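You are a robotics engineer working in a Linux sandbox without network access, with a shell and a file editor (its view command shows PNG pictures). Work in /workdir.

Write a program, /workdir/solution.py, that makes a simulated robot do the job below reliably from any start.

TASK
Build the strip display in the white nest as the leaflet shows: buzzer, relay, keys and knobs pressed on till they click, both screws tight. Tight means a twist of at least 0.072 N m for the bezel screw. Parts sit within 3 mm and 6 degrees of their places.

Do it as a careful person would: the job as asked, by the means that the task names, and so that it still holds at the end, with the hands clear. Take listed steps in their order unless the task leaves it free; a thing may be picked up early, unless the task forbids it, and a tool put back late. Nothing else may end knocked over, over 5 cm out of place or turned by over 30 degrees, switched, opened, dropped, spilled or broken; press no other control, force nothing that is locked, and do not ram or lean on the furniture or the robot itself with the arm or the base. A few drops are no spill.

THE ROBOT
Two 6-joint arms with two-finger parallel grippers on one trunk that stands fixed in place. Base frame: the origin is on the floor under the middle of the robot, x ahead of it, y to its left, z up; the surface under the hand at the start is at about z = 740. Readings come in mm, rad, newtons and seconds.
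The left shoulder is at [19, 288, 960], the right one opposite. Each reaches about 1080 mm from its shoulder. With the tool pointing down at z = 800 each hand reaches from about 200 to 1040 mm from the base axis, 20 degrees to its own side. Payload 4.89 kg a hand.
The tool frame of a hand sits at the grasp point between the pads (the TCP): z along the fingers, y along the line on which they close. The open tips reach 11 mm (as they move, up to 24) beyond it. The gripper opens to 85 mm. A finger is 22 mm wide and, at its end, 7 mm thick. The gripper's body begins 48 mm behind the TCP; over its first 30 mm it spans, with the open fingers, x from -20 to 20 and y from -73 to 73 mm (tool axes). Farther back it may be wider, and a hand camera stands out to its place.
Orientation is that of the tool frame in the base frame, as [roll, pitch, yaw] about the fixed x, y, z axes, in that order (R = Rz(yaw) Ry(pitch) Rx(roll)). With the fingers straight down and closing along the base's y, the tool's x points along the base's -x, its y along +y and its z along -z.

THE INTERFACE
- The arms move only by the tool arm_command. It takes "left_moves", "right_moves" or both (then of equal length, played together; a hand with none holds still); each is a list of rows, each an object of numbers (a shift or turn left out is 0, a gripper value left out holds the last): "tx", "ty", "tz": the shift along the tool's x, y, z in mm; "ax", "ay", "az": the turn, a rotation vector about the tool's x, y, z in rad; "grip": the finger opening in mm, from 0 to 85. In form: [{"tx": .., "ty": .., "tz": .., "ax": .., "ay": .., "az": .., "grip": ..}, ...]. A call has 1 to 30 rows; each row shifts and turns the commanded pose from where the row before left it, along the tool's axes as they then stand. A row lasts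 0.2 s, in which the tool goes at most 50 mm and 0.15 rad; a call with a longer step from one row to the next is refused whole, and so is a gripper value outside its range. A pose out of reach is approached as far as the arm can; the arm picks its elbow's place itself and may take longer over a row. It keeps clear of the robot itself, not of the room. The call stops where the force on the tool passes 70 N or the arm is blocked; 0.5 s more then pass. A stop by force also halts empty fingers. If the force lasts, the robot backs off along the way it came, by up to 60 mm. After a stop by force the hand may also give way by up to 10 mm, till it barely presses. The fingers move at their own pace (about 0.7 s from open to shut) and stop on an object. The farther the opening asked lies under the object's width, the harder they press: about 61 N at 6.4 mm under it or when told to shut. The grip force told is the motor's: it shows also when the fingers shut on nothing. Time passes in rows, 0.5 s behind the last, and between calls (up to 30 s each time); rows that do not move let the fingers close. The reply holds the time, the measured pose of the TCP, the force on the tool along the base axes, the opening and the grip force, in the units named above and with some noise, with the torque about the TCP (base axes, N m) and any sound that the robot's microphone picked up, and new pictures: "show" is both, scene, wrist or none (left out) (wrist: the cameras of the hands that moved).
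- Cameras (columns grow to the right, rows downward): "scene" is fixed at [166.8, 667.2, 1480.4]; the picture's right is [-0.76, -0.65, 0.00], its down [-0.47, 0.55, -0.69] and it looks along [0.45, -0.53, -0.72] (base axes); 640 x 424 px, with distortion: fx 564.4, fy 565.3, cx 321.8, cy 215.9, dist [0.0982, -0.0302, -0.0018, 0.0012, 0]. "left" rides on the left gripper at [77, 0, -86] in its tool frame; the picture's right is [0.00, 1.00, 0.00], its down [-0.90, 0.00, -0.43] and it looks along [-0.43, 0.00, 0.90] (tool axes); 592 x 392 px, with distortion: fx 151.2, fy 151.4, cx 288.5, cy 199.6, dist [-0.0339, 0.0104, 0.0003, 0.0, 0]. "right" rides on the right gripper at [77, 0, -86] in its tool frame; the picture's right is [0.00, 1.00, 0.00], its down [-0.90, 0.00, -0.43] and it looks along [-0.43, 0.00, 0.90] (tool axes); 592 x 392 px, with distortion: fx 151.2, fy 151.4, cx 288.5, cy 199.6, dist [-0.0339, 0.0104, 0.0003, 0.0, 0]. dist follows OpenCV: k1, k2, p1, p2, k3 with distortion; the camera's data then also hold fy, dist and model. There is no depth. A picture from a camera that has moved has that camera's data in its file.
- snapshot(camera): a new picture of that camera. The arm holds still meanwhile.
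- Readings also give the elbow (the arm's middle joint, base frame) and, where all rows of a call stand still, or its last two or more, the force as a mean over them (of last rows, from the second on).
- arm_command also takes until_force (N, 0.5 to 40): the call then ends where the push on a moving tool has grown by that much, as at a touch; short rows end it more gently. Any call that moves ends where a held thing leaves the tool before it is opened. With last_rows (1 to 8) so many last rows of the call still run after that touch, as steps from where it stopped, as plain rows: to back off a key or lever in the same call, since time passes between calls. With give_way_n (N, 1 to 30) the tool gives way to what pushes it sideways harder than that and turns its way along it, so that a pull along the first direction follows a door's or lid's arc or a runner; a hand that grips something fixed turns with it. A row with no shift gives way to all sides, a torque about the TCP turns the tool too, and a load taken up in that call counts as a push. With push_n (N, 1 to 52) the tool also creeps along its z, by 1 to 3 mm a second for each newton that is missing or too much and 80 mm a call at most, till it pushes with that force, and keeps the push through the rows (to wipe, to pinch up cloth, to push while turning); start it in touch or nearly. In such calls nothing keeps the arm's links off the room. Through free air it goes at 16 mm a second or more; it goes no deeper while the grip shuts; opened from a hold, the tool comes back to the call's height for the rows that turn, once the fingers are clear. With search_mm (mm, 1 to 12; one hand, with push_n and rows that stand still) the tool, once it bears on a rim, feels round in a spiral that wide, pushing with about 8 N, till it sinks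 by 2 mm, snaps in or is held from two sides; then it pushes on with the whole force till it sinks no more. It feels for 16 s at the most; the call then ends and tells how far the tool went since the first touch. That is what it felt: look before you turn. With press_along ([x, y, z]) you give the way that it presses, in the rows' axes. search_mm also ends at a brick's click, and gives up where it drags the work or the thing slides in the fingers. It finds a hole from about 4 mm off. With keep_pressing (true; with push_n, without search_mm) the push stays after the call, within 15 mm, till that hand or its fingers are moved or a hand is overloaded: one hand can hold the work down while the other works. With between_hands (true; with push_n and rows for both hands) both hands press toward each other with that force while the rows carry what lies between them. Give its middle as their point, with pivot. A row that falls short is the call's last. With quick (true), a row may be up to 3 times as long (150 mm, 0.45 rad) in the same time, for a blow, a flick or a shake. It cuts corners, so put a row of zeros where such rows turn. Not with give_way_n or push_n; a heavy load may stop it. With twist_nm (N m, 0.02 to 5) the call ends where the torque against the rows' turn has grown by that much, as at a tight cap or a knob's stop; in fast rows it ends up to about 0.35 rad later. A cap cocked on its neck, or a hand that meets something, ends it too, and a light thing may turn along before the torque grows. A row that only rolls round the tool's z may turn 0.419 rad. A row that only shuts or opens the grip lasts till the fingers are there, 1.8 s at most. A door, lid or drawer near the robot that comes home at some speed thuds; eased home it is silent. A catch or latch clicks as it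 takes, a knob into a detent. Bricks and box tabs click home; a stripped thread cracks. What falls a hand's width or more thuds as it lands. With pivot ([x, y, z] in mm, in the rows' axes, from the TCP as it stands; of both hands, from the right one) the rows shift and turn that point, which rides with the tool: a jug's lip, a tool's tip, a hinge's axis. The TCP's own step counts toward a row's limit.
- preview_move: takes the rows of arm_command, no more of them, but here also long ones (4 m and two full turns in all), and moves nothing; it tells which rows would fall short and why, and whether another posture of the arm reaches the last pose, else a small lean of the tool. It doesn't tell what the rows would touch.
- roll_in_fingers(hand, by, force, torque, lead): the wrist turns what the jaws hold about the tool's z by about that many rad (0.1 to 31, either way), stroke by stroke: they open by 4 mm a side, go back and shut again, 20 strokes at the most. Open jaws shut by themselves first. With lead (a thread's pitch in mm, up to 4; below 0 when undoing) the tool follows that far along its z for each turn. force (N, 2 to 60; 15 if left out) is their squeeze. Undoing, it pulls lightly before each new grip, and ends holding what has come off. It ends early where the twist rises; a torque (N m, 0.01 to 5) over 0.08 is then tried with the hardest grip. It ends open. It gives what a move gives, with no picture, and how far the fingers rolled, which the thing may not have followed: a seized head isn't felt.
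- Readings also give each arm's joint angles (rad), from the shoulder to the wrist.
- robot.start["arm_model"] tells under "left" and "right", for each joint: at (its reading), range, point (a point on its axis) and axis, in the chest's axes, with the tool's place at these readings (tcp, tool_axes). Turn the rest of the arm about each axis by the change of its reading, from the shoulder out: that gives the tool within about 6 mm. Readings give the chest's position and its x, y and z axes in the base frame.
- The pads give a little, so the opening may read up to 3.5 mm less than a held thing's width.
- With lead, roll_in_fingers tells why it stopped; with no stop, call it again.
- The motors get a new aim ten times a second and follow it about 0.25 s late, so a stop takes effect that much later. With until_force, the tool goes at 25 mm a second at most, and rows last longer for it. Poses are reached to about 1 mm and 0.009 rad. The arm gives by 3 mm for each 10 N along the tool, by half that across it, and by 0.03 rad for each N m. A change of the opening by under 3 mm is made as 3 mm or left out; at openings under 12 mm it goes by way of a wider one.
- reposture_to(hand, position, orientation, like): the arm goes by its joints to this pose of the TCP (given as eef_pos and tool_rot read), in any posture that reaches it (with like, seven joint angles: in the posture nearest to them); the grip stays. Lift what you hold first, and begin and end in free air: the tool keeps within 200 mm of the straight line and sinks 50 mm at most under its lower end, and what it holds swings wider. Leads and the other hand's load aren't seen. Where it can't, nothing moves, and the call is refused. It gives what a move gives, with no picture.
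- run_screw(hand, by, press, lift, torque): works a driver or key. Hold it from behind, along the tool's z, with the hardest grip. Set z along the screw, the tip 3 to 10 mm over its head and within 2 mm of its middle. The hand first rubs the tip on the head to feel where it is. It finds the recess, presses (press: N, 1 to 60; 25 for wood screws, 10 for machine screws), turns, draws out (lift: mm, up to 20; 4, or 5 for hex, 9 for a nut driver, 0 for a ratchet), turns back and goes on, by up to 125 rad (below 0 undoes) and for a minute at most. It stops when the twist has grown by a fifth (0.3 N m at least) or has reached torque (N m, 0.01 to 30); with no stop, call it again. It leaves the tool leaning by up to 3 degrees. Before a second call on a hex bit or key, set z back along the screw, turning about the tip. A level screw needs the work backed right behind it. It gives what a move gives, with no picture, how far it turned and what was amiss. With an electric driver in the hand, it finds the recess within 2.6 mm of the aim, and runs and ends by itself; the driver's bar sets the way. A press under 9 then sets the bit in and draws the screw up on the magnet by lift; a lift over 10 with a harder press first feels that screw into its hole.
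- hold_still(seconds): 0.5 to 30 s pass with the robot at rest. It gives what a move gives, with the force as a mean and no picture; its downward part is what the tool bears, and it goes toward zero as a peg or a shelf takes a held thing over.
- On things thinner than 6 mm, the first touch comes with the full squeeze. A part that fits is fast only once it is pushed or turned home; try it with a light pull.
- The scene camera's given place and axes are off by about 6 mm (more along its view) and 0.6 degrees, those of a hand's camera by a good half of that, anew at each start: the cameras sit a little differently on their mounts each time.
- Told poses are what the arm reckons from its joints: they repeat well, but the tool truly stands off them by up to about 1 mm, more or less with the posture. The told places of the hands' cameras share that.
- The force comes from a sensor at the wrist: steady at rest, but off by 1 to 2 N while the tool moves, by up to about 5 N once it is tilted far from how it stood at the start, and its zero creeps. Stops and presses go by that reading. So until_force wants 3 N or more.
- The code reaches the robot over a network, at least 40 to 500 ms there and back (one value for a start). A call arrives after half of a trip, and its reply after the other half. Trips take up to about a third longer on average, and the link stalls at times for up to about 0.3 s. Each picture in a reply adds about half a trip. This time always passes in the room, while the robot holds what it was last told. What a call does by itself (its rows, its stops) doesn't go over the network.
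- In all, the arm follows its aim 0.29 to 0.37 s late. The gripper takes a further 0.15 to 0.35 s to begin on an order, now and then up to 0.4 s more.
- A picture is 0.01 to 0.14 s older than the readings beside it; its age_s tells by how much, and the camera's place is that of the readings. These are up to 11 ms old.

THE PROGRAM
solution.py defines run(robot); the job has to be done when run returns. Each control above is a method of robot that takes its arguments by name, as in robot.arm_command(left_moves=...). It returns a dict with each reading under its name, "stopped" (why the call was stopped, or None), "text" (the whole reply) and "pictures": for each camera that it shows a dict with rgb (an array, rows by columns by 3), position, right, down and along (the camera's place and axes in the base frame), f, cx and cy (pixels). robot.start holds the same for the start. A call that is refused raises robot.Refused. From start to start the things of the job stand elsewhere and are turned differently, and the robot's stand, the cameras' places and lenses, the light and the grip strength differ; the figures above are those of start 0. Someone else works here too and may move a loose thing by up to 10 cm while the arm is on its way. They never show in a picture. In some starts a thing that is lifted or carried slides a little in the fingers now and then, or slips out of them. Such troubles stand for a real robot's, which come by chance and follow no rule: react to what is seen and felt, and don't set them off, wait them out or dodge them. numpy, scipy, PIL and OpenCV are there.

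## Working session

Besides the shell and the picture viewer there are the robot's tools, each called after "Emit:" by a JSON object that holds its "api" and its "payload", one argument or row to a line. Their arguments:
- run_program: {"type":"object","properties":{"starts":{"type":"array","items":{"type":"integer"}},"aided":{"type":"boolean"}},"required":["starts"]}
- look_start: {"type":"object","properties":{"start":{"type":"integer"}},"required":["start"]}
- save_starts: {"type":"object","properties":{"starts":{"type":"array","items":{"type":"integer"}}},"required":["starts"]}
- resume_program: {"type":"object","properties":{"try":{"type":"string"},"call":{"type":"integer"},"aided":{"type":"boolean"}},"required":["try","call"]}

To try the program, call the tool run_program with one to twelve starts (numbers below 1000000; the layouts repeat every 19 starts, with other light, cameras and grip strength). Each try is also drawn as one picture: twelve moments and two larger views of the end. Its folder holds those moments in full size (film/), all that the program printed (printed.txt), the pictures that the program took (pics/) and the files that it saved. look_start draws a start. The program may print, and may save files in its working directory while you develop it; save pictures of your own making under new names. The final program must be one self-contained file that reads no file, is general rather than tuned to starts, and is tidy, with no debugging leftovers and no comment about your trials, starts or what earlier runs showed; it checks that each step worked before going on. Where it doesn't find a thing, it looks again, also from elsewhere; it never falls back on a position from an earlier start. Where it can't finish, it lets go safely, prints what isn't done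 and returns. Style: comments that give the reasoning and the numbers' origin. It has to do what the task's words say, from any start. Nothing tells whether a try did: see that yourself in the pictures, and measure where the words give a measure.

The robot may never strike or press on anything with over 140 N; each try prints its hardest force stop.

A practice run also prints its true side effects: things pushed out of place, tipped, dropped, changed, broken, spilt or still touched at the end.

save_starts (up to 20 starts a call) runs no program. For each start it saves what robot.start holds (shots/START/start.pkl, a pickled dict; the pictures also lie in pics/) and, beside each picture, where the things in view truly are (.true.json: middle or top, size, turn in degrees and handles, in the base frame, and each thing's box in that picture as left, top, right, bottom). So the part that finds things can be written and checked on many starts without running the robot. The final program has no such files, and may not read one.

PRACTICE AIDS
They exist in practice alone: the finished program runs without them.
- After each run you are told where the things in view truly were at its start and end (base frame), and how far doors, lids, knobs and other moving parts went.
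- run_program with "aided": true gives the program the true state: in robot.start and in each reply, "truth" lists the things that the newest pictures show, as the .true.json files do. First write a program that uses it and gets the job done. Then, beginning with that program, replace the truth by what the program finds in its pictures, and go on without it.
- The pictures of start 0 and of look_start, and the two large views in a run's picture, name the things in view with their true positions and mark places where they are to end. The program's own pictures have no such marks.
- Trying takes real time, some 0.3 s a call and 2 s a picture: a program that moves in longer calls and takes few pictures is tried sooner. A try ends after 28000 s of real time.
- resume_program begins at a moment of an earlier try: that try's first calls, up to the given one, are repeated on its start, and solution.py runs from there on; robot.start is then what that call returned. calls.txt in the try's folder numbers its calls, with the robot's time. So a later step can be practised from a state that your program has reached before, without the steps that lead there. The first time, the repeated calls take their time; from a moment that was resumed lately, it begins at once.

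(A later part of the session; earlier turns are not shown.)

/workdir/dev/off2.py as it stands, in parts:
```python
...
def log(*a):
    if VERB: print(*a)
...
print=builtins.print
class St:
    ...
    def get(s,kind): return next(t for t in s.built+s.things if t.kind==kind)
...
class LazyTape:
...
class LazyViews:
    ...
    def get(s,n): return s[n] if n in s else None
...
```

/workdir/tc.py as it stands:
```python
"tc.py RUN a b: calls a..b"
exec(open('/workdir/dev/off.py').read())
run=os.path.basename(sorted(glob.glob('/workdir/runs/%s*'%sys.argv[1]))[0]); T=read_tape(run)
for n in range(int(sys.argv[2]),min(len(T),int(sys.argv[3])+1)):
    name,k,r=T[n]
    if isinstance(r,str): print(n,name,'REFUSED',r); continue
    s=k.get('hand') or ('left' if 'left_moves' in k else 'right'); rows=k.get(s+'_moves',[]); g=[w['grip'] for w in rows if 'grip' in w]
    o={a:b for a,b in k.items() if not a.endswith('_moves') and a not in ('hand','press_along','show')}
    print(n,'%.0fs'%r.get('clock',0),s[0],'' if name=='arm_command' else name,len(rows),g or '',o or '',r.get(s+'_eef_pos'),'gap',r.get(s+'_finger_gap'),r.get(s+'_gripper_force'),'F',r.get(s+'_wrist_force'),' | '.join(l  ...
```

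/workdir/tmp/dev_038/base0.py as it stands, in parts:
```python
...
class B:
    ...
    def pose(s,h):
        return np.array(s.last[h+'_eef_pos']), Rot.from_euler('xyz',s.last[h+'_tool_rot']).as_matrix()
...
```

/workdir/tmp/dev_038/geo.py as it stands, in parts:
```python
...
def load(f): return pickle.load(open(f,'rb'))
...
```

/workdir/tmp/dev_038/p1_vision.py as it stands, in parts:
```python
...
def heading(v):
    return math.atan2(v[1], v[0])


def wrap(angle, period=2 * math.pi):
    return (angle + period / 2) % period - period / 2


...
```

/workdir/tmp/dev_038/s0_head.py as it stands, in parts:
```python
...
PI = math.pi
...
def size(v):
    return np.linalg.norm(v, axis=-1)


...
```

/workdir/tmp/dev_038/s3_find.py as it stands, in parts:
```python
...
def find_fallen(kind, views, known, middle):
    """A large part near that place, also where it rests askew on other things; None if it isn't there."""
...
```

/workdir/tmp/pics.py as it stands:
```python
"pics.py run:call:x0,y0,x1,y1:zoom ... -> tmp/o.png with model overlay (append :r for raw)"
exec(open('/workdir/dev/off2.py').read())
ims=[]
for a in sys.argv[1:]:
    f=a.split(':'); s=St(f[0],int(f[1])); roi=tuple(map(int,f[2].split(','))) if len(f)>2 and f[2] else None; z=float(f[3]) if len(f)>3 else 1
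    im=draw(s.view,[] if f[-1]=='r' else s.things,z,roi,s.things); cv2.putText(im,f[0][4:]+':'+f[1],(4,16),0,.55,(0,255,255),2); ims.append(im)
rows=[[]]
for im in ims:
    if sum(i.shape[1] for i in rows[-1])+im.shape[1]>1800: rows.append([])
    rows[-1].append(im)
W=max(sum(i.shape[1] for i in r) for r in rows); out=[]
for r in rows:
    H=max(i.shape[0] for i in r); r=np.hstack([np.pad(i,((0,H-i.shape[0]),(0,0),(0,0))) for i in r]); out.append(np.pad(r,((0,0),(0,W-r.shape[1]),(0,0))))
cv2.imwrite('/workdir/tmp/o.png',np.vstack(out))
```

View /workdir/tmp/o.png

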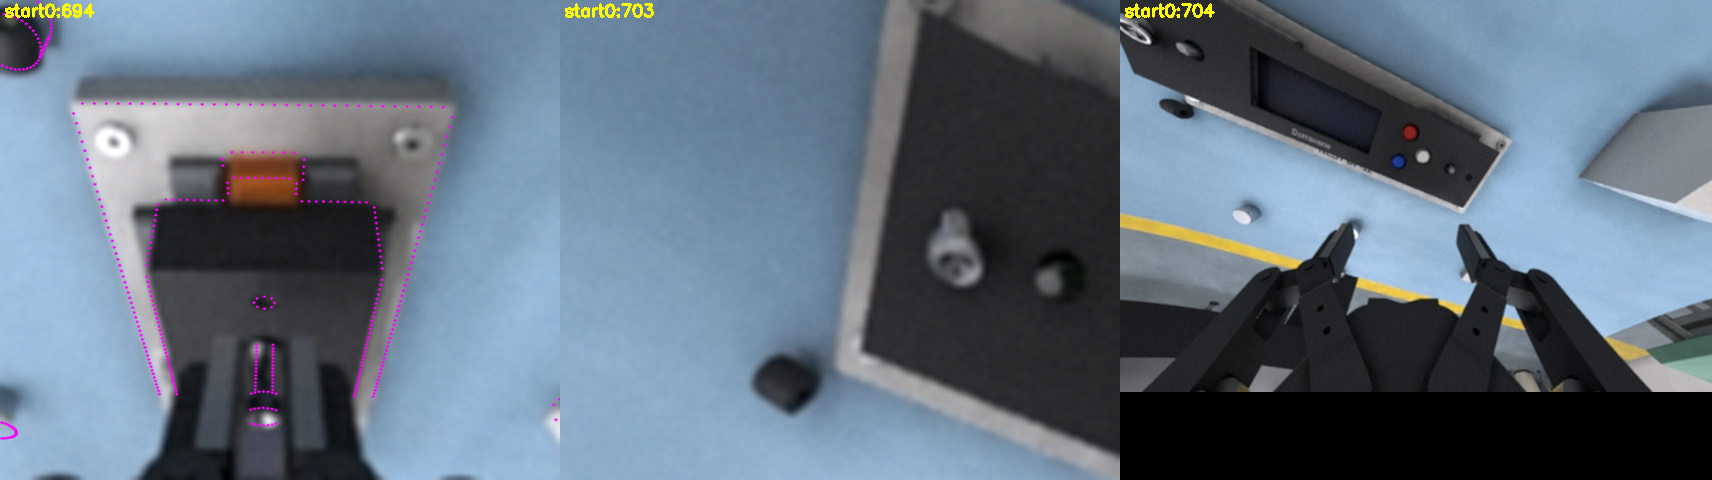

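```bash
cd /workdir && grep -h "Again" runs/03[4-9]_*/log.txt | sed 's/^#[0-9]* Again, since //' | cut -c1-60 | sort | uniq -c | sort -rn | head -50; grep -l "screw doesn't sit" runs/*/log.txt; grep -h "inspect screw" runs/03[4-9]_*/log.txt | awk '{print $(NF-1)}' | sort -n | tr '\n' ' '
```

```text
     21 the fingers didn't shut on the screw.
     18 the blue key can't be gripped where it is.
     15 no clear way.
     12 the spacer doesn't go onto its seat.
     12 the fingers didn't shut on the spacer.
     12 the arm fell short of its aim.
     11 the spacer was dropped on purpose.
     11 the red key isn't where it was.
     10 the screw can't be gripped where it is.
     10 the housing was dropped on purpose.
     10 the fingers met something beside the blue key.
     10 the driver isn't where it was.
      9 the screen was dropped on purpose.
      9 the screen can't be gripped where it is.
      9 the fingers met something beside the white key.
      9 the fingers met something beside the screen.
      9 the board was dropped on purpose.
      9 the board can't be gripped where it is.
      8 the white key was dropped on purpose.
      8 the fingers didn't shut on the board.
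      8 no bezel is found on the table.
      7 the screw was dropped on purpose.
      7 the screw couldn't be gripped where it was.
      7 the buzzer was dropped on purpose.
      7 the bezel was dropped on purpose.
      7 no housing is found on the table.
      6 the spacer couldn't be gripped where it was.
      6 the blue key was dropped on purpose.
      5 the red key was dropped on purpose.
      5 the housing has slid in the fingers.
      5 the board doesn't sit as it should.
      4 the white key has left the fingers.
      4 the screen couldn't be gripped where it was.
      4 the relay was dropped on purpose.
      3 the spacer has left the fingers.
      3 the screw has left the fingers.
      3 the screen has left the fingers.
      3 the fingers didn't shut on the buzzer.
      3 the buzzer has left the fingers.
      3 the board has left the fingers.
      2 the screw doesn't sit as it should.
      2 the knob was dropped on purpose.
      2 the fingers met something beside the buzzer.
      2 the fingers didn't shut on the knob.
      2 the blue key has left the fingers.
      2 something lies in the way.
      1 the work doesn't show as it should.
      1 the white key isn't where it was.
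      1 the spacer didn't come to lie as it should.
      1 the screw isn't where it was.
runs/036_start37/log.txt
runs/039_start0/log.txt
0.39 0.49 0.57 0.61 0.63 0.66 0.67 0.68 0.68 0.7 0.72 0.72 0.73 0.74 0.74 0.74 0.74 0.74 0.75 0.75 0.75 0.75 0.78 0.78 0.79 0.79 0.79 0.79 0.8 0.8 0.8 0.8 0.81 0.81 0.81 0.81 0.81 0.82 0.82 0.82 0.83 0.83 0.83 0.83 0.84 0.85 0.85 0.85 0.87 0.87 0.87 0.87 0.88 0.92 
```

```bash
cd /workdir && python3 - <<'E'
exec(open('/workdir/dev/off2.py').read())
import re
for run in ('039_start0','039_start5','039_start6','039_start7'):
    L=open('runs/%s/log.txt'%run).read().split('\n'); T=LazyTape(run); on=False
    for i,l in enumerate(L):
        if 'STEP' in l: on='the screw at' in l
        if on and ' at [' in l and ' at [' not in L[i+1]:
            n=int(l.split()[0][1:]); print(run,l[:70])
            for k in (n,n+1,n+2):
                r=T[k][2]; side='left' if 'left_moves' in T[k][1] else 'right'
                print('   ',k,r[side+'_eef_pos'],r[side+'_wrist_force'],[(t['centre'],t['tilt']) for t in r['truth'] if 'bezel' in t['name'] and t['centre'][2]>765])
E
```

```text
039_start0 #700   at [0.92 0.18 0.04] [-0.6 -0.4  1.2]
    700 [636.6, 129.7, 811.4] [-0.6, -0.4, 1.2] [([635.0, 1.0, 773.0], 0), ([636.0, 113.0, 789.0], 2)]
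    701 [637.1, 130.4, 812.6] [1.1, 0.2, 3.2] [([637.0, 0.0, 782.0], 2), ([636.0, 112.0, 789.0], 36)]
    702 [636.0, 129.6, 841.3] [-0.4, -0.6, 0.5] [([636.0, 0.0, 776.0], 2), ([636.0, 111.0, 790.0], 37)]
039_start5 #830   at [ 0.01  0.35 -0.12] [ 1.1 -0.3 -0.2]
    830 [634.7, 228.0, 812.7] [1.1, -0.3, -0.2] [([635.0, 100.0, 773.0], 0), ([635.0, 212.0, 788.0], 1)]
    831 [634.0, 228.7, 812.5] [0.3, -0.6, -0.1] [([635.0, 100.0, 773.0], 0), ([635.0, 212.0, 784.0], 0)]
    832 [634.3, 228.5, 842.7] [0.3, -0.2, -0.8] [([635.0, 100.0, 773.0], 0), ([635.0, 212.0, 784.0], 0)]
039_start5 #855   at [-0.16  0.34 -0.17] [0.9 1.9 1.9]
    855 [622.6, -23.7, 812.2] [0.9, 1.9, 1.9] [([635.0, 100.0, 773.0], 0), ([636.0, -12.0, 789.0], 2), ([635.0, 212.0, 784.0], 0)]
    856 [622.6, -23.7, 812.2] [1.2, 1.5, 1.7] [([635.0, 100.0, 773.0], 0), ([635.0, -12.0, 784.0], 0), ([635.0, 212.0, 784.0], 0)]
    857 [623.1, -24.2, 842.2] [1.2, 2.0, 0.7] [([635.0, 100.0, 773.0], 0), ([635.0, -12.0, 784.0], 0), ([635.0, 212.0, 784.0], 0)]
039_start6 #587   at [ 0.54  0.75 -0.43] [-1.2  1.7 -0.6]
    587 [485.4, 29.6, 811.8] [-1.2, 1.7, -0.6] [([485.0, -100.0, 773.0], 0), ([486.0, 13.0, 789.0], 1)]
    588 [485.4, 29.7, 811.8] [-0.9, 1.5, -0.7] [([485.0, -100.0, 773.0], 0), ([485.0, 12.0, 784.0], 0)]
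    589 [485.3, 29.8, 841.7] [-0.3, 1.8, -0.9] [([485.0, -100.0, 773.0], 0), ([485.0, 12.0, 784.0], 0)]
039_start6 #630   at [ 0.29  0.27 -0.2 ] [-1.5 -0.9 -0.7]
    630 [485.4, -229.2, 813.3] [-1.5, -0.9, -0.7] [([485.0, -100.0, 773.0], 0), ([485.0, 12.0, 784.0], 0), ([486.0, -212.0, 789.0], 2)]
    631 [485.4, -229.2, 813.4] [-1.2, -0.7, -0.4] [([485.0, -100.0, 773.0], 0), ([485.0, 12.0, 784.0], 0), ([486.0, -212.0, 784.0], 0)]
    632 [485.4, -229.0, 843.2] [-1.4, -0.7, -1.6] [([485.0, -100.0, 773.0], 0), ([485.0, 12.0, 784.0], 0), ([486.0, -212.0, 784.0], 0)]
039_start7 #382   at [-0.04  0.62  0.84] [0.6 0.7 2.7]
    382 [535.0, 79.2, 813.0] [0.6, 0.7, 2.7] [([535.0, -50.0, 773.0], 0), ([536.0, 63.0, 789.0], 1)]
    383 [535.0, 79.2, 813.0] [0.7, 0.6, 2.7] [([535.0, -50.0, 773.0], 0), ([535.0, 62.0, 784.0], 0)]
    384 [534.7, 78.9, 842.5] [-0.1, 0.5, 1.9] [([535.0, -50.0, 773.0], 0), ([535.0, 62.0, 784.0], 0)]
039_start7 #449   at [ 0.71  0.24 -0.18] [-1.  -1.3 -0.7]
    449 [533.9, -179.8, 811.9] [-1.0, -1.3, -0.7] [([535.0, -50.0, 773.0], 0), ([535.0, 62.0, 784.0], 0), ([535.0, -162.0, 789.0], 1)]
    450 [533.9, -179.8, 811.9] [-1.0, -1.5, -0.9] [([535.0, -50.0, 773.0], 0), ([535.0, 62.0, 784.0], 0), ([535.0, -162.0, 784.0], 0)]
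    451 [533.7, -179.6, 842.4] [-0.7, -1.6, -1.5] [([535.0, -50.0, 773.0], 0), ([535.0, 62.0, 784.0], 0), ([535.0, -162.0, 784.0], 0)]
```

```bash
cd /workdir && grep -n "screw doesn't sit" runs/036_start37/log.txt; n=$(grep "screw doesn't sit" runs/036_start37/log.txt | head -1 | cut -d' ' -f1 | tr -d '#'); ./lg 036_start37 $((n-22)) $((n+14)) 120 | grep -v " see " ; python3 tc.py 036_start37 $((n-5)) $((n-1)) 120; for r in runs/03[4-9]_*; do awk -v r=${r#runs/} '/STEP/{on=($0~/the screw at/)} on&&/ at \[/{c++; last=$0} on&&/inspect screw/{printf "%s %d %s | ", r, c, substr(last,index(last,"["),22); c=0}' $r/log.txt; done | tr '|' '\n' | awk '$2>1'
```

```text
289:#309 Again, since the screw doesn't sit as it should.
#289 gap 8.9 9.0 [ 0.5 -0.3 0. ]
#292 down screw [ 0.36 -0.17 -0.12] [ 0. -0.3 0.6]
#294 find screw (([481.52, -58.61, 741.88]), ([-0.05, 0.99, 0.16])) 0.83
#294 plan screw ('left', 0.0, (4.2))
#295 take screw [0. 0.] 0.75
#298 table -0.18811898995249976 True [-1.9 -1.3 4.9]
#300 gap 8.9 9.0 [-0.9 -1.3 2.7]
#302 work [-0.52 0.54 -0.23] 8.1 0.88 144
#304 at [-0.31 0.66 3.69] [0.4 0.4 0. ]
#306 at [-0.28 0.42 0.91] [0.6 1.4 1. ]
#309 work [-0.72 0.02 -0.34] 6.3 0.97 440
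#309 inspect screw [ 0.37 -0.94 -0.27] [11.74 1.39 0.04] 0.39 79
#309 Again, since the screw doesn't sit as it should.
#312 stray [ 584.64 -126.58 788. ] 0.30079242696426123
#312 stray [ 584.4 -120.74 784.32] [-0. -0.99 0.16]
#312 plan screw ('left', 2.7, (6.7))
#313 take screw [0. 0.] 1
#316 gap 8.1 9.0 [ 0.8 1.3 -0.7]
#319 down screw [-0.03 -0.66 -1.25] [-0.1 1.9 4.7]
#321 find screw (([493.5 , -47.02, 741.88]), ([-0.66, -0.74, 0.16])) 0.83
#321 plan screw ('left', 0.0, (5.0))
#322 take screw [0. 0.] 0.76
304 751s l  9  {'until_force': 5} [585.7, -129.4, 817.8] gap 8.9 49.8 F [0.4, 0.4, 0.0] stopped in row 9 (left hand): the force on the tool changed by as much as was asked; the commanded pose now lies on the 
305 752s l  2   [586.0, -129.6, 824.3] gap 8.9 49.3 F [0.1, 0.9, -1.7] 
306 754s l  9  {'until_force': 5} [585.9, -129.4, 815.0] gap 8.9 50.1 F [0.6, 1.4, 1.0] 
307 756s l  1 [20.0]  [585.7, -129.5, 813.9] gap 19.7 0.2 F [0.8, 1.0, -0.4] 
308 760s l  16 [85.0]  [643.9, -31.0, 823.8] gap 84.8 0.0 F [0.0, -0.2, 0.0] 
 035_start42 2 [ 0.27 -0.09  8.78] [0 
 036_start36 4 [1.   0.24 0.08] [-1.5 
 036_start37 2 [ 0.07 -0.17  0.25] [- 
 036_start37 2 [-0.28  0.42  0.91] [0 
 036_start37 3 [-1.06 -0.4  -0.02] [  
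 036_start70 4 [ 1.14  0.62 -0.07] [- 
 038_start78 5 [ 0.27 -1.02  0.23] [0 
 038_start80 2 [ 0.16 -0.2  -0.05] [  
 038_start81 6 [-1.43 -1.24 -0.64] [  
 038_start82 3 [ 1.23 -0.18  0.51] [  
 038_start83 3 [ 1.27 -0.48 -0.13] [- 
 038_start83 4 [ 1.39 -0.11 -0.54] [  
 038_start86 3 [ 0.39 -0.58  0.71] [  
 038_start86 2 [ 0.24  0.77 -0.71] [- 
 039_start0 3 [0.92 0.18 0.04] [-0.6 
 039_start6 5 [ 0.54  0.75 -0.43] [- 
 039_start7 4 [ 0.71  0.24 -0.18] [- 
```

```bash
cd /workdir && cat > tmp/tr.py <<'E'
"tr.py run word x y r a b : truth of things near (x,y) when it changes"
exec(open('/workdir/dev/off2.py').read())
run,word=sys.argv[1:3]; x,y,r,a,b=map(float,sys.argv[3:8]); T=LazyTape(run); last=None
for n in range(int(a),int(b)+1):
    e=T[n]
    if isinstance(e[2],str): continue
    now=[(tuple(map(int,t['centre'])),int(t['yaw']),t['tilt']) for t in e[2].get('truth') or [] if word in t['name'] and math.hypot(t['centre'][0]-x,t['centre'][1]-y)<r]
    if now and now!=last: print(n,*now); last=now
E
python3 tmp/tr.py 039_start1 spacer 539 181 25 293 330; python3 tc.py 039_start1 297 300 130;  echo; python3 tmp/tr.py 039_start2 "white key" 629 -39 30 299 360; python3 tc.py 039_start2 304 306 130; ./lg 039_start2 299 358 100 | grep plan; echo; python3 tmp/tr.py 039_start0 "buzzer" 650 50 150 119 215;  ./lg 039_start0 135 215 110 | grep -v " see " | grep -v "find buzzer" | head -50;  rm -f tmp/o.png; python3 tmp/pics.py 039_start1:295:200,100,400,240:4 039_start1:302:200,100,400,240:4
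```

```text
293 ((539, 180, 768), -84, 180) ((521, 171, 768), -145, 0)
299 ((539, 180, 768), -85, 180) ((521, 171, 768), -146, 0)
304 ((539, 181, 768), -84, 180) ((521, 171, 768), -146, 0)
305 ((539, 181, 769), -84, 180) ((520, 171, 769), -145, 0)
306 ((539, 180, 768), -84, 180) ((521, 171, 768), -146, 0)
311 ((539, 180, 768), -84, 180) ((521, 171, 768), -145, 0)
312 ((539, 180, 768), -84, 180) ((521, 171, 768), -146, 0)
313 ((539, 181, 768), -84, 180) ((521, 171, 768), -146, 0)
319 ((539, 181, 769), -84, 180) ((521, 171, 768), -145, 0)
320 ((539, 181, 768), -84, 180) ((521, 171, 768), -146, 0)
326 ((539, 181, 768), -84, 180) ((521, 171, 768), -145, 0)
327 ((539, 181, 768), -84, 180) ((521, 171, 768), -146, 0)
297 736s l  10 [0.0]  [538.4, 180.7, 812.2] gap 0.0 40.1 F [-2.0, -0.3, 10.8] 
298 738s l  14  {'until_force': 6.0} [538.6, 180.8, 812.2] gap 0.0 39.6 F [0.5, -0.1, 1.0] stopped in row 4 (left hand): the force on the tool changed by as much as was asked; the commanded pose now lies on the row's line
299 741s l  10  {'push_n': 5} [568.2, 180.6, 798.3] gap 0.0 39.3 F [-0.8, 0.2, 0.2] 
300 743s l  6  {'until_force': 30} [568.4, 180.6, 828.5] gap 0.0 38.8 F [0.0, -0.1, -0.4] 

299 ((628, -37, 768), -75, 90)
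304 861s l  22 [34.0]  [627.6, -31.7, 813.0] gap 34.1 0.2 F [0.1, 0.3, -0.2] 
305 862s l  1   [626.9, -31.2, 811.1] gap 34.1 0.1 F [0.1, 0.0, -0.1] 
306 864s l  8  {'until_force': 6} [627.1, -31.0, 803.8] gap 34.1 0.1 F [-0.3, 0.2, 0.3] stopped in row 6 (left hand): the force on the tool changed by as much as was asked; the commanded pose now lies on the row's line
#303 plan white key ('left', 2.5, (11.4))
#309 plan white key ('left', 4.5, (12.8))
#315 plan white key ('left', 2.5, (12.2))
#321 plan white key ('right', 2.5, (12.4))
#329 plan white key ('left', 2.5, (11.3))
#335 plan white key ('left', 3.0, (15.1))
#341 plan white key ('right', 4.5, (16.2))
#349 plan white key ('left', 5.0, (12.4))
#355 plan white key ('left', 2.5, (13.7))

119 ((692, 14, 747), 33, 90)
126 ((692, 14, 747), 34, 90)
127 ((706, 13, 748), 150, 123)
134 ((706, 14, 747), -179, 90)
204 ((706, 14, 747), 179, 89)
205 ((706, 14, 747), 179, 90)
210 ((706, 15, 747), 179, 90)
211 ((706, 15, 763), 179, 90)
#135 Again, since the fingers didn't shut on the buzzer.
#162 bore 1.11 97.25970989452628 True
#162 plan buzzer ('right', 0.0, (11.4))
#164 take buzzer [0.49 0.04] 0.86
#167 table 5.0975743662424975 True [ 0.1 -0.1 1.9]
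#167 Again, since the fingers met something beside the buzzer.
#169 plan buzzer ('right', 0.7, (5.0))
#170 take buzzer [0.07 0.68] 0.9
#172 Again, since the fingers met something beside the buzzer.
#200 bore -0.12 97.08308848350907 True
#200 plan buzzer None
#200 plan buzzer ('left', 0.0, (4.2))
#201 take buzzer [-0.84 0.12] 0.6
#204 gap 9.9 14.0 [0.5 0.3 0.2]
#205 Again, since the fingers didn't shut on the buzzer.
#206 plan buzzer ('left', 2, (5.3))
#207 take buzzer [ 0.96 -0.03] 1.0
#210 gap 9.9 10.0 [0.1 0. 0.1]
#213 down buzzer [ 0.13 -0.04 0.08] [0.3 0.1 1.6]
```

View /workdir/tmp/o.png

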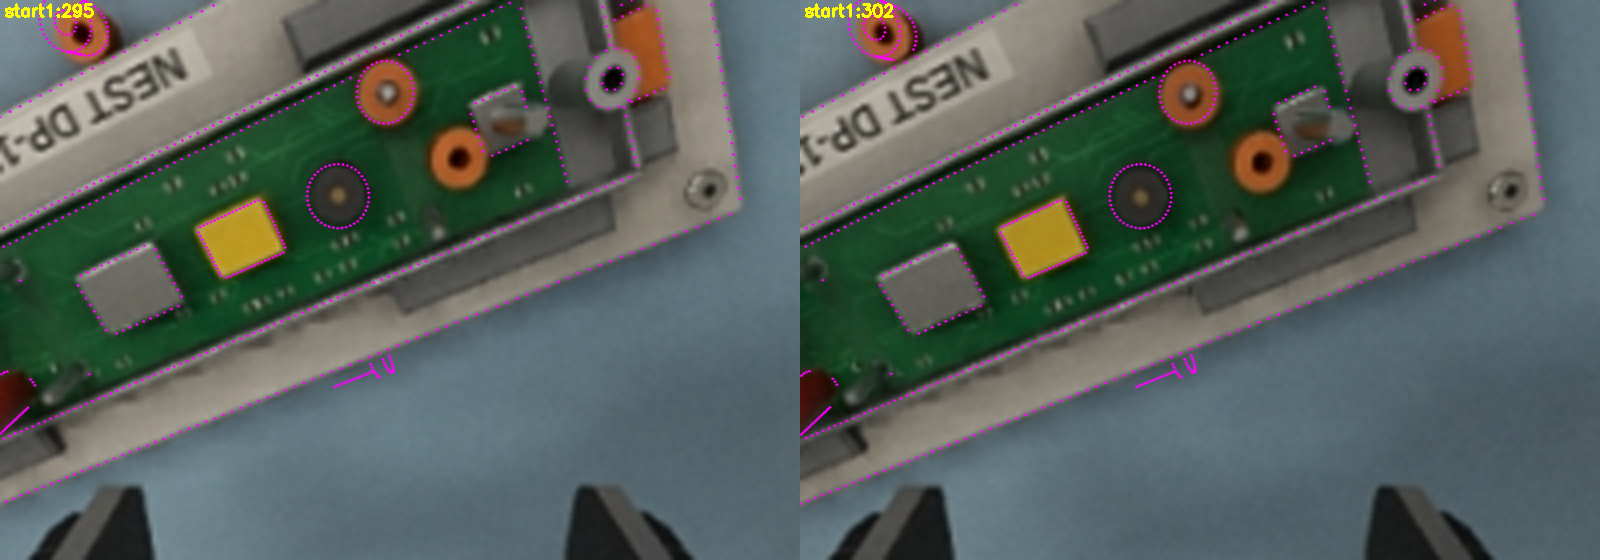

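```bash
cd /workdir && sed -n 130,349p dev/s1_vision.py; sed -n 1,75p dev/s3_find.py
```

```text
        self.points, self.tangents, self.signs = np.zeros((0, 3)), np.zeros((0, 3)), np.zeros(0)
        self.boxes, self.cylinders, self.box_outlines, self.outlines = [], [], [], []

    def _add(self, points, tangents, sign):
        self.points = np.vstack([self.points, points])
        self.tangents = np.vstack([self.tangents, tangents])
        self.signs = np.r_[self.signs, np.full(len(points), sign)]
        return self

    def line(self, a, b, sign=0):
        """sign: 0 for any step in colour, 1 for a thin bright line."""
        a, b = np.array(a, float), np.array(b, float)
        n = max(1, round(size(b - a) / self.step - 0.4))
        return self._add(a + np.outer((np.arange(n) + 1) / (n + 1), b - a), np.tile(unit(b - a), (n, 1)), sign)

    def rect(self, x, y, z, length, width, sign=0):
        corners = [(x + i * length / 2, y + j * width / 2, z) for i, j in ((-1, -1), (1, -1), (1, 1), (-1, 1))]
        for i in range(4):
            self.line(corners[i], corners[(i + 1) % 4], sign)
        return self

    def circle(self, x, y, z, radius):
        n = 4 * max(2, round(PI / 2 * radius / self.step))
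        a = np.arange(n) * 2 * PI / n
        return self._add(np.c_[x + radius * np.cos(a), y + radius * np.sin(a), np.full(n, z)],
                         np.c_[-np.sin(a), np.cos(a), np.zeros(n)], 0)

    def box(self, x, y, z0, z1, length, width, edges="top"):
        self.boxes.append([x - length / 2, y - width / 2, z0, x + length / 2, y + width / 2, z1])
        if "outline" in edges:
            self.box_outlines.append(np.reshape(self.boxes[-1], (2, 3)))
        if "top" in edges:
            self.rect(x, y, z1, length, width)
        if "foot" in edges:
            self.rect(x, y, z0, length, width)
        if "side" in edges:
            for i in (-1, 1):
                for j in (-1, 1):
                    corner = (x + i * length / 2, y + j * width / 2)
                    self.line((*corner, z0), (*corner, z1))
        return self

    def cylinder(self, x, y, z0, z1, radius, edges="top"):
        self.cylinders.append([x, y, z0, z1, radius])
        if "top" in edges:
            self.circle(x, y, z1, radius)
        if "foot" in edges:
            self.circle(x, y, z0, radius)
        if "side" in edges:
            self.outlines.append((x, y, z0, z1, radius))
        return self

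    def edges(self, eye):
        """Points, tangents and kinds of the edges, with the outlines as seen from eye."""
        extra = Shape(self.step)
        for ends in self.box_outlines:      # an edge is on the outline where just one of its faces shows
            facing = np.array([eye < ends[0], eye > ends[1]])
            for k, i, j in np.ndindex(3, 2, 2):
                a, b, line = (k + 1) % 3, (k + 2) % 3, ends.copy()
                if facing[i, a] != facing[j, b]:
                    line[:, a], line[:, b] = ends[i, a], ends[j, b]
                    extra.line(*line)
        for x, y, z0, z1, radius in self.outlines:
            far = math.hypot(eye[0] - x, eye[1] - y)
            if far > 3 * radius:
                for side in (-1, 1):
                    a = heading((eye[0] - x, eye[1] - y)) + side * math.acos(radius / far)
                    foot = (x + radius * math.cos(a), y + radius * math.sin(a))
                    extra.line((*foot, z0), (*foot, z1))
        return (np.vstack([self.points, extra.points]), np.vstack([self.tangents, extra.tangents]),
                np.r_[self.signs, extra.signs])

    @cached_property
    def bounds(self):
        """The lowest and the highest corner of the box round it all."""
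        corners = [c for b in self.boxes for c in (b[:3], b[3:])]
        corners += [c for x, y, z0, z1, r in self.cylinders for c in ((x - r, y - r, z0), (x + r, y + r, z1))]
        return np.min(corners, 0), np.max(corners, 0)

    def hides(self, points, eye, grow=-0.03):
        """Which points (all in the shape's axes) lie behind its solids, these grown by so many mm."""
        d, grow = eye - points, grow + self.padding * (grow >= 0)
        d = np.where(np.abs(d) < 1e-6, 1e-6, d)

        def through(low, high):
            t0, t1 = (low - grow - points) / d, (high + grow - points) / d
            return np.maximum(np.minimum(t0, t1).max(1), 0) < np.minimum(np.maximum(t0, t1).min(1), 1)

        near = through(*self.bounds)
        points, d = points[near], d[near]
        hidden = np.zeros(len(points), bool)
        if not len(points):
            return near
        for box in np.array(self.boxes):
            hidden |= through(box[:3], box[3:])
        flat = (d[:, :2] ** 2).sum(1)
        for x, y, z0, z1, radius in self.cylinders:
            o = points[:, :2] - (x, y)
            mid = -(o * d[:, :2]).sum(1) / flat
            half = np.sqrt(np.maximum(mid ** 2 - ((o ** 2).sum(1) - (radius + grow) ** 2) / flat, 0))
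            t0, t1 = (z0 - grow - points[:, 2]) / d[:, 2], (z1 + grow - points[:, 2]) / d[:, 2]
            hidden |= (np.maximum(np.maximum(mid - half, np.minimum(t0, t1)), 0)
                       < np.minimum(np.minimum(mid + half, np.maximum(t0, t1)), 1))
        near[near] = hidden
        return near

    def distance(self, points):
        """How far each point (in the shape's axes) is from its solids; 0 inside."""
        least = np.full(len(points), np.inf)
        for box in np.array(self.boxes):
            least = np.minimum(least, box_distance(points, box[:3], box[3:]))
        for x, y, z0, z1, radius in self.cylinders:
            out = np.maximum(size(points[:, :2] - (x, y)) - radius, 0)
            least = np.minimum(least, np.hypot(out, points[:, 2] - np.clip(points[:, 2], z0, z1)))
        return np.maximum(least - self.padding, 0)


def box_points(low, high, step):
    """Points all over a box's faces."""
    axes = [np.linspace(a, b, 2 + int((b - a) / step - 0.01)) for a, b in zip(low, high)]
    points = np.stack(np.meshgrid(*axes), -1).reshape(-1, 3)
    return points[((points == low) | (points == high)).any(1)]


def box_distance(points, low, high):
    return size(points - np.clip(points, low, high))


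def seen_edges(view, shape, to_camera, covers):
    """The shape's edge points that the picture shows. covers: (shape, its pose in the camera's axes)."""
    eye = inv(to_camera)[:3, 3]
    points, tangents, signs = shape.edges(eye)
    q = apply(to_camera, points)
    uv = view.pixels(q)
    along = view.pixels(apply(to_camera, points + 0.1 * tangents)) - uv
    keep = (q[:, 2] > 10) & view.inside(uv, 6) & ~shape.hides(points, eye)
    keep &= size(along) > 0.03 * view.focal[0] / np.maximum(q[:, 2], 10)
    for cover, pose in covers:
        back = inv(pose)
        keep &= ~cover.hides(apply(back, q), back[:3, 3], 1.2)
    along = unit(along)
    return np.flatnonzero(keep), points[keep], uv[keep], np.c_[-along[keep, 1], along[keep, 0]], signs[keep]


def find_edges(view, uv, normals, signs, reach):
    """How far along each normal, within reach pixels, the edge lies, and how strong it is."""
    if not len(uv):
        return np.zeros(0), np.zeros(0)
    s = np.arange(-reach - 3, reach + 3.01, 0.25)
    across = uv[:, None] + s[None, :, None] * normals[:, None]
    along = np.c_[normals[:, 1], -normals[:, 0]][:, None]
    profile = sum(sample(view.rgb, across + k * along, cv2.INTER_CUBIC) for k in (-0.8, 0, 0.8)) / 3
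    ridge = -32 * ndimage.gaussian_filter1d(profile.mean(2), 3.2, axis=1, order=2)

    def sharpness(levels):
        slope = 4 * ndimage.gaussian_filter1d(levels, 2.0, axis=1, order=1)
        return np.where(signs[:, None] == 1, ridge, np.sqrt((slope ** 2).mean(2)))

    strength = sharpness(profile)
    peak = np.zeros_like(strength, bool)
    peak[:, 1:-1] = (strength[:, 1:-1] >= strength[:, :-2]) & (strength[:, 1:-1] > strength[:, 2:])
    # Of several edges in reach, a strong and near one is taken.
    score = np.where(peak & (np.abs(s) <= reach), np.sqrt(np.maximum(strength, 0)) * np.exp(-(s / reach) ** 2), 0)
    best, rows = np.clip(score.argmax(1), 4, len(s) - 5), np.arange(len(uv))
    # A lens spreads light, which goes with the square of the grey level. In grey levels, an edge would lie up to
    # half a pixel toward its dark side.
    in_light = sharpness(profile ** 2)
    true = np.where(np.abs(s - s[best, None]) < 0.8, in_light, -np.inf).argmax(1)
    left, top, right = (in_light[rows, true + k] for k in (-1, 0, 1))
    offset = s[true] + np.clip((left - right) / np.minimum(left - 2 * top + right, -1e-6), -1, 1) / 8
    found = score[rows, best] > 0
    return np.where(found, offset, 0), np.where(found, strength[rows, best], 0)


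@dataclass
class Fit:
    values: np.ndarray
    spread: np.ndarray      # of each value, from the scatter of the edges
    share: float            # of the edge points in view, those found within a pixel
    count: int              # edge points in view


def fit(scene, sigma, reaches=(6, 4, 2.5, 1.5, 1.5)):
    """Finds the values (start: zeros, expected size: sigma) that lay the shapes' edges on the pictures'.

    scene(values) lists (view, shape, the shape's pose in the camera's axes, covers)."""
    sigma = np.array(sigma, float)
    x = np.zeros(len(sigma))
    info, share, count = np.diag(sigma ** -2.0), 0.0, 0
    for reach in reaches:
        marks, strengths = [], []
        for view, shape, pose, covers in scene(x):
            _, points, uv, normals, signs = seen_edges(view, shape, pose, covers)
            offset, strength = find_edges(view, uv, normals, signs, reach)
            marks.append((points, normals, uv + offset[:, None] * normals))
            strengths.append(strength)
        strength = np.concatenate(strengths)
        count = len(strength)
        if count < 4:
            return Fit(x, sigma, 0.0, count)

        def misses(values):
            return np.concatenate([((view.pixels(apply(pose, points)) - goal) * normals).sum(1)
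                                   for (view, _, pose, _), (points, normals, goal) in zip(scene(values), marks)])

        r = misses(x)
        J = np.array([(misses(x + 1e-4 * np.eye(len(x))[i]) - r) / 1e-4 for i in range(len(x))]).T
        # The grain makes slopes of about 2 grey levels a pixel; an edge is placed to about 0.4 pixel.
        trust = np.clip((strength - 2) / 6, 0, 1) / 0.4 ** 2
        step = np.zeros(len(x))
        for scale in (reach, reach / 2, reach / 3, reach / 4, reach / 4):
            w = trust / (1 + ((r + J @ step) / scale) ** 2)
            info = J.T @ (J * w[:, None]) + np.diag(sigma ** -2.0)
            step = -np.linalg.solve(info, J.T @ (w * r) + x / sigma ** 2)
        x = x + step
        share = float(np.mean((np.abs(r + J @ step) < 1) & (strength > 3)))
    return Fit(x, np.sqrt(np.diag(np.linalg.inv(info))), share, count)



# ----------------------------------------------------------------------------------------------
# Finding things in pictures
# ----------------------------------------------------------------------------------------------

# The large things, in the order in which they are sought: the height, length and width of the face that
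# shows from above, and its tint (the screen's glass mirrors the lamps, so it has none).
LARGE = {
    "nest": (12, 299, 95, WHITE), "block": (70, 190, 70, None), "leaflet": (0, 30, 418, WHITE),
    "bezel": (25, 248, 58, BLACK), "board": (2, 208, 43, GREEN), "housing": (10, 242, 50, GREY),
    "holder": (13, 90, 40, WHITE), "screen": (8, 114, 43, None),
}

# Coloured spots that tell one end of a thing from the other.
MARKS = {
    "nest": [((-128.5, 0, 12), ORANGE)], "housing": [((-127.5, 0, 8), ORANGE)],
    "board": [((50, 12, 5), RED), ((50, -12, 5), BLUE)],
    "block": [((-DRIVER_X, 0, z), RED) for z in (125, 170, 220)] + [((DRIVER_X, 0, z), YELLOW) for z in (125, 180)],
}


def bareness(tint):
    """1 on the bare table, also in a shadow, and 0 on anything else."""
    return np.exp(-(size(tint[..., 1:]) / 0.14) ** 2 - (np.minimum(tint[..., 0] + 0.3, 0) / 0.3) ** 2)


def likeness(tint, colour):
    return np.exp(-size((tint - colour) / (0.45, 0.25, 0.2)) ** 2)


def shows_colour(tint, colour):
    """1 where the tint has that strong hue, however light or dark; 0 on grey and on other hues."""
    hue, wanted = (tint - GREY)[..., 1:], unit(np.subtract(colour, GREY)[1:])
    return np.clip(hue @ wanted / 0.35 - 0.2, 0, 1) * np.clip((unit(hue) @ wanted - 0.85) / 0.1, 0, 1) * (bareness(tint) < 0.3)


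def find_table(views):
    """The table's outline, as half planes (nx, ny, d): nx x + ny y < d on the table."""
    points = grid((620, 0), (450, 700), 3, TABLE)
    tint, seen = plan_view(views, points)
    labels, count = ndimage.label(ndimage.binary_opening(seen & (bareness(tint) > 0.45), iterations=4))
    if not count:
        raise Trouble("the table isn't seen")
    bare = points[labels == np.bincount(labels[labels > 0]).argmax()][:, :2]
    corners = cv2.approxPolyDP(cv2.convexHull(bare.astype(np.float32)), 5, True)[:, 0]
    normals = unit(np.roll(corners, -1, 0) - corners) @ np.array([[0, -1], [1, 0]])
    return np.c_[normals, (normals * corners).sum(1)]


def inward(outline, points):
    """How far inside the table's outline these points lie."""
    return (outline[:, 2] - np.asarray(points)[..., :2] @ outline[:, :2].T).min(-1)


def best_places(layers, cells, period):
    """The best few (score, row, column, yaw) for a pattern. layers: maps that are to be high, each with the
    function that says where, given points in the pattern's axes. cells: the maps' grid round the origin."""
    best, best_yaw = np.zeros(layers[0][0].shape, np.float32), np.zeros(layers[0][0].shape)
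    for yaw in np.arange(0, period, 0.07):
        score, turned = 1, apply(at(yaw=-yaw), cells)[..., :2]
        for values, where in layers:
            mask = where(turned).astype(np.float32)
            score = score * cv2.filter2D(values.astype(np.float32), -1, mask / mask.sum(), borderType=cv2.BORDER_CONSTANT)
        best_yaw[score > best] = yaw
        best = np.maximum(best, score)
    peaks = np.argwhere((best == ndimage.maximum_filter(best, 15)) & (best > max(0.06, 0.6 * best.max())))
    return sorted(((best[i, j], i, j, best_yaw[i, j]) for i, j in peaks), reverse=True)[:3]


def marks_match(thing, views):
    """How well the thing's coloured spots show where they should, from 0 to 1."""
    spots = [(apply(thing.pose, [point]), colour) for point, colour in MARKS.get(thing.kind, ())]
    found = [shows_colour(view.tint_at(p)[0], colour) for view in views for p, colour in spots if view.shows(p)[0]]
    return np.mean(found) if found else 0.0
```

```bash
cd /workdir && cat > tmp/falls.py <<'E'
"collects the episodes of find_again -> tmp/falls.pkl"
exec(open('/workdir/dev/off2.py').read())
import re
NAMES=dict(housing='rear housing',board='circuit board',screen='screen module',bezel='front bezel')
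out=[]
for d in sorted(glob.glob('/workdir/runs/'+sys.argv[1])):
    run=d.split('/')[-1]; T=LazyTape(run)
    for l in open(d+'/log.txt'):
        m=re.match(r"#(\d+) +(?:INJECT (\w+)|Again, since the (\w+) (?:has left|doesn't sit|couldn't be gripped))",l)
        if not m: continue
        n,kind=int(m[1]),m[2] or m[3]
        if kind not in NAMES: continue
        vs=[k for k in range(n+1,n+9) if k<len(T) and T.ix[k][1]][:3]
        tr=[t for k in vs for t in T[k][2].get('truth') or [] if t['name']==NAMES[kind]]
        if tr and len(vs)==3: out.append((run,kind,vs,tr[-1]))
pickle.dump(out,open('/workdir/tmp/falls_%s.pkl'%sys.argv[1][:3],'wb'))
print(len(out))
E
python3 tmp/falls.py '039_*'
cat > tmp/ff.py <<'E'
exec(open('/workdir/dev/off2.py').read())
VERB=False
from multiprocessing import Pool
def one(e):
    run,kind,vs,t=e; s=St(run,vs[0]); known=[x for x in s.large+s.small+s.built if x.kind!=kind]; t0=time.time()
    th=find_fallen(kind,[s.views[k] for k in vs],known,np.array(t['centre'])+(15,-20,0))
    head='%s %s %d truth %s yaw %d tilt %d'%(run[:3]+run[9:],kind,vs[0],list(map(int,t['centre'])),t['yaw'],t['tilt'])
    if th is None: return head+'   NONE',True
    e=th.middle-t['centre']; dy=np.degrees(wrap(heading(th.pose[:3,0])-np.radians(t['yaw']),PI if kind=='screen' else 2*PI)); dt=np.degrees(np.arccos(min(1,th.pose[2,2])))-t['tilt']
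    bad=size(e)>3 or abs(dy)>3 or abs(dt)>5
    return head+'  err %s yaw %.0f tilt %.0f  %.0fs %s'%(e.round(1),dy,dt,time.time()-t0,'BAD'*int(bad)),bad or t['tilt']>3
E=sum((pickle.load(open(f,'rb')) for f in sorted(glob.glob('/workdir/tmp/falls_*.pkl'))),[])
if len(sys.argv)>1: E=[e for e in E if e[3]['tilt']>2 or e[3]['foot_top_z'][0]>742]
with Pool(2) as p: R=p.map(one,E,1)
for l,show in R:
    if show: print(l)
print(len(R),'cases',sum('BAD' in l or 'NONE' in l for l,_ in R),'bad')
E
OMP_NUM_THREADS=1 OPENBLAS_NUM_THREADS=1 timeout 570 python3 tmp/ff.py
```

```text
46
0390 housing 41 truth [730, 5, 761] yaw -100 tilt 14  err [-0.9  0.5  1. ] yaw 0 tilt 0  6s 
0390 housing 60 truth [717, 124, 763] yaw -85 tilt 4  err [-0.7  0.2  1. ] yaw -0 tilt 1  6s 
0390 screen 563 truth [569, 17, 750] yaw -90 tilt 18   NONE
0390 screen 641 truth [569, 17, 750] yaw -90 tilt 18  err [-0.3 -0.2  1. ] yaw 0 tilt 0  2s 
0391 screen 405 truth [466, 28, 750] yaw 90 tilt 17  err [ 0.2 -0.1  0.6] yaw 1 tilt 1  2s 
0391 bezel 466 truth [438, 107, 759] yaw -78 tilt 4  err [-0.9  0.2  0.3] yaw 0 tilt 1  4s 
0392 housing 51 truth [698, 6, 764] yaw -90 tilt 23   NONE
0392 bezel 706 truth [788, 47, 752] yaw -89 tilt 180   NONE
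0393 housing 52 truth [660, -95, 761] yaw -91 tilt 14  err [-0.7 -0.3  1. ] yaw 0 tilt 0  6s 
0393 board 88 truth [518, -62, 764] yaw -91 tilt 16  err [-4.4  0.4  5. ] yaw 0 tilt -14  3s BAD
0394 housing 64 truth [697, -44, 764] yaw -90 tilt 24   NONE
0394 housing 100 truth [635, -84, 771] yaw 90 tilt 2   NONE
0395 board 55 truth [561, 199, 761] yaw -88 tilt 13  err [-0.6 -0.2  0.5] yaw -0 tilt -2  3s 
0395 board 138 truth [636, 100, 778] yaw -90 tilt 0  err [-0.8  0.7  0.1] yaw -0 tilt 5  3s BAD
0395 screen 712 truth [626, 119, 783] yaw 90 tilt 19  err [-0.   0.9  0.4] yaw -0 tilt 0  1s 
0395 screen 723 truth [565, 113, 750] yaw 90 tilt 16  err [ 0.8  0.8 -0.1] yaw -0 tilt 1  2s 
0396 housing 50 truth [567, -25, 760] yaw -94 tilt 13  err [-0.  -0.7  2. ] yaw 0 tilt 0  6s 
0397 screen 322 truth [601, -111, 750] yaw 90 tilt 18  err [ 0.5 -0.9  1. ] yaw 0 tilt 0  2s 
46 cases 7 bad
```

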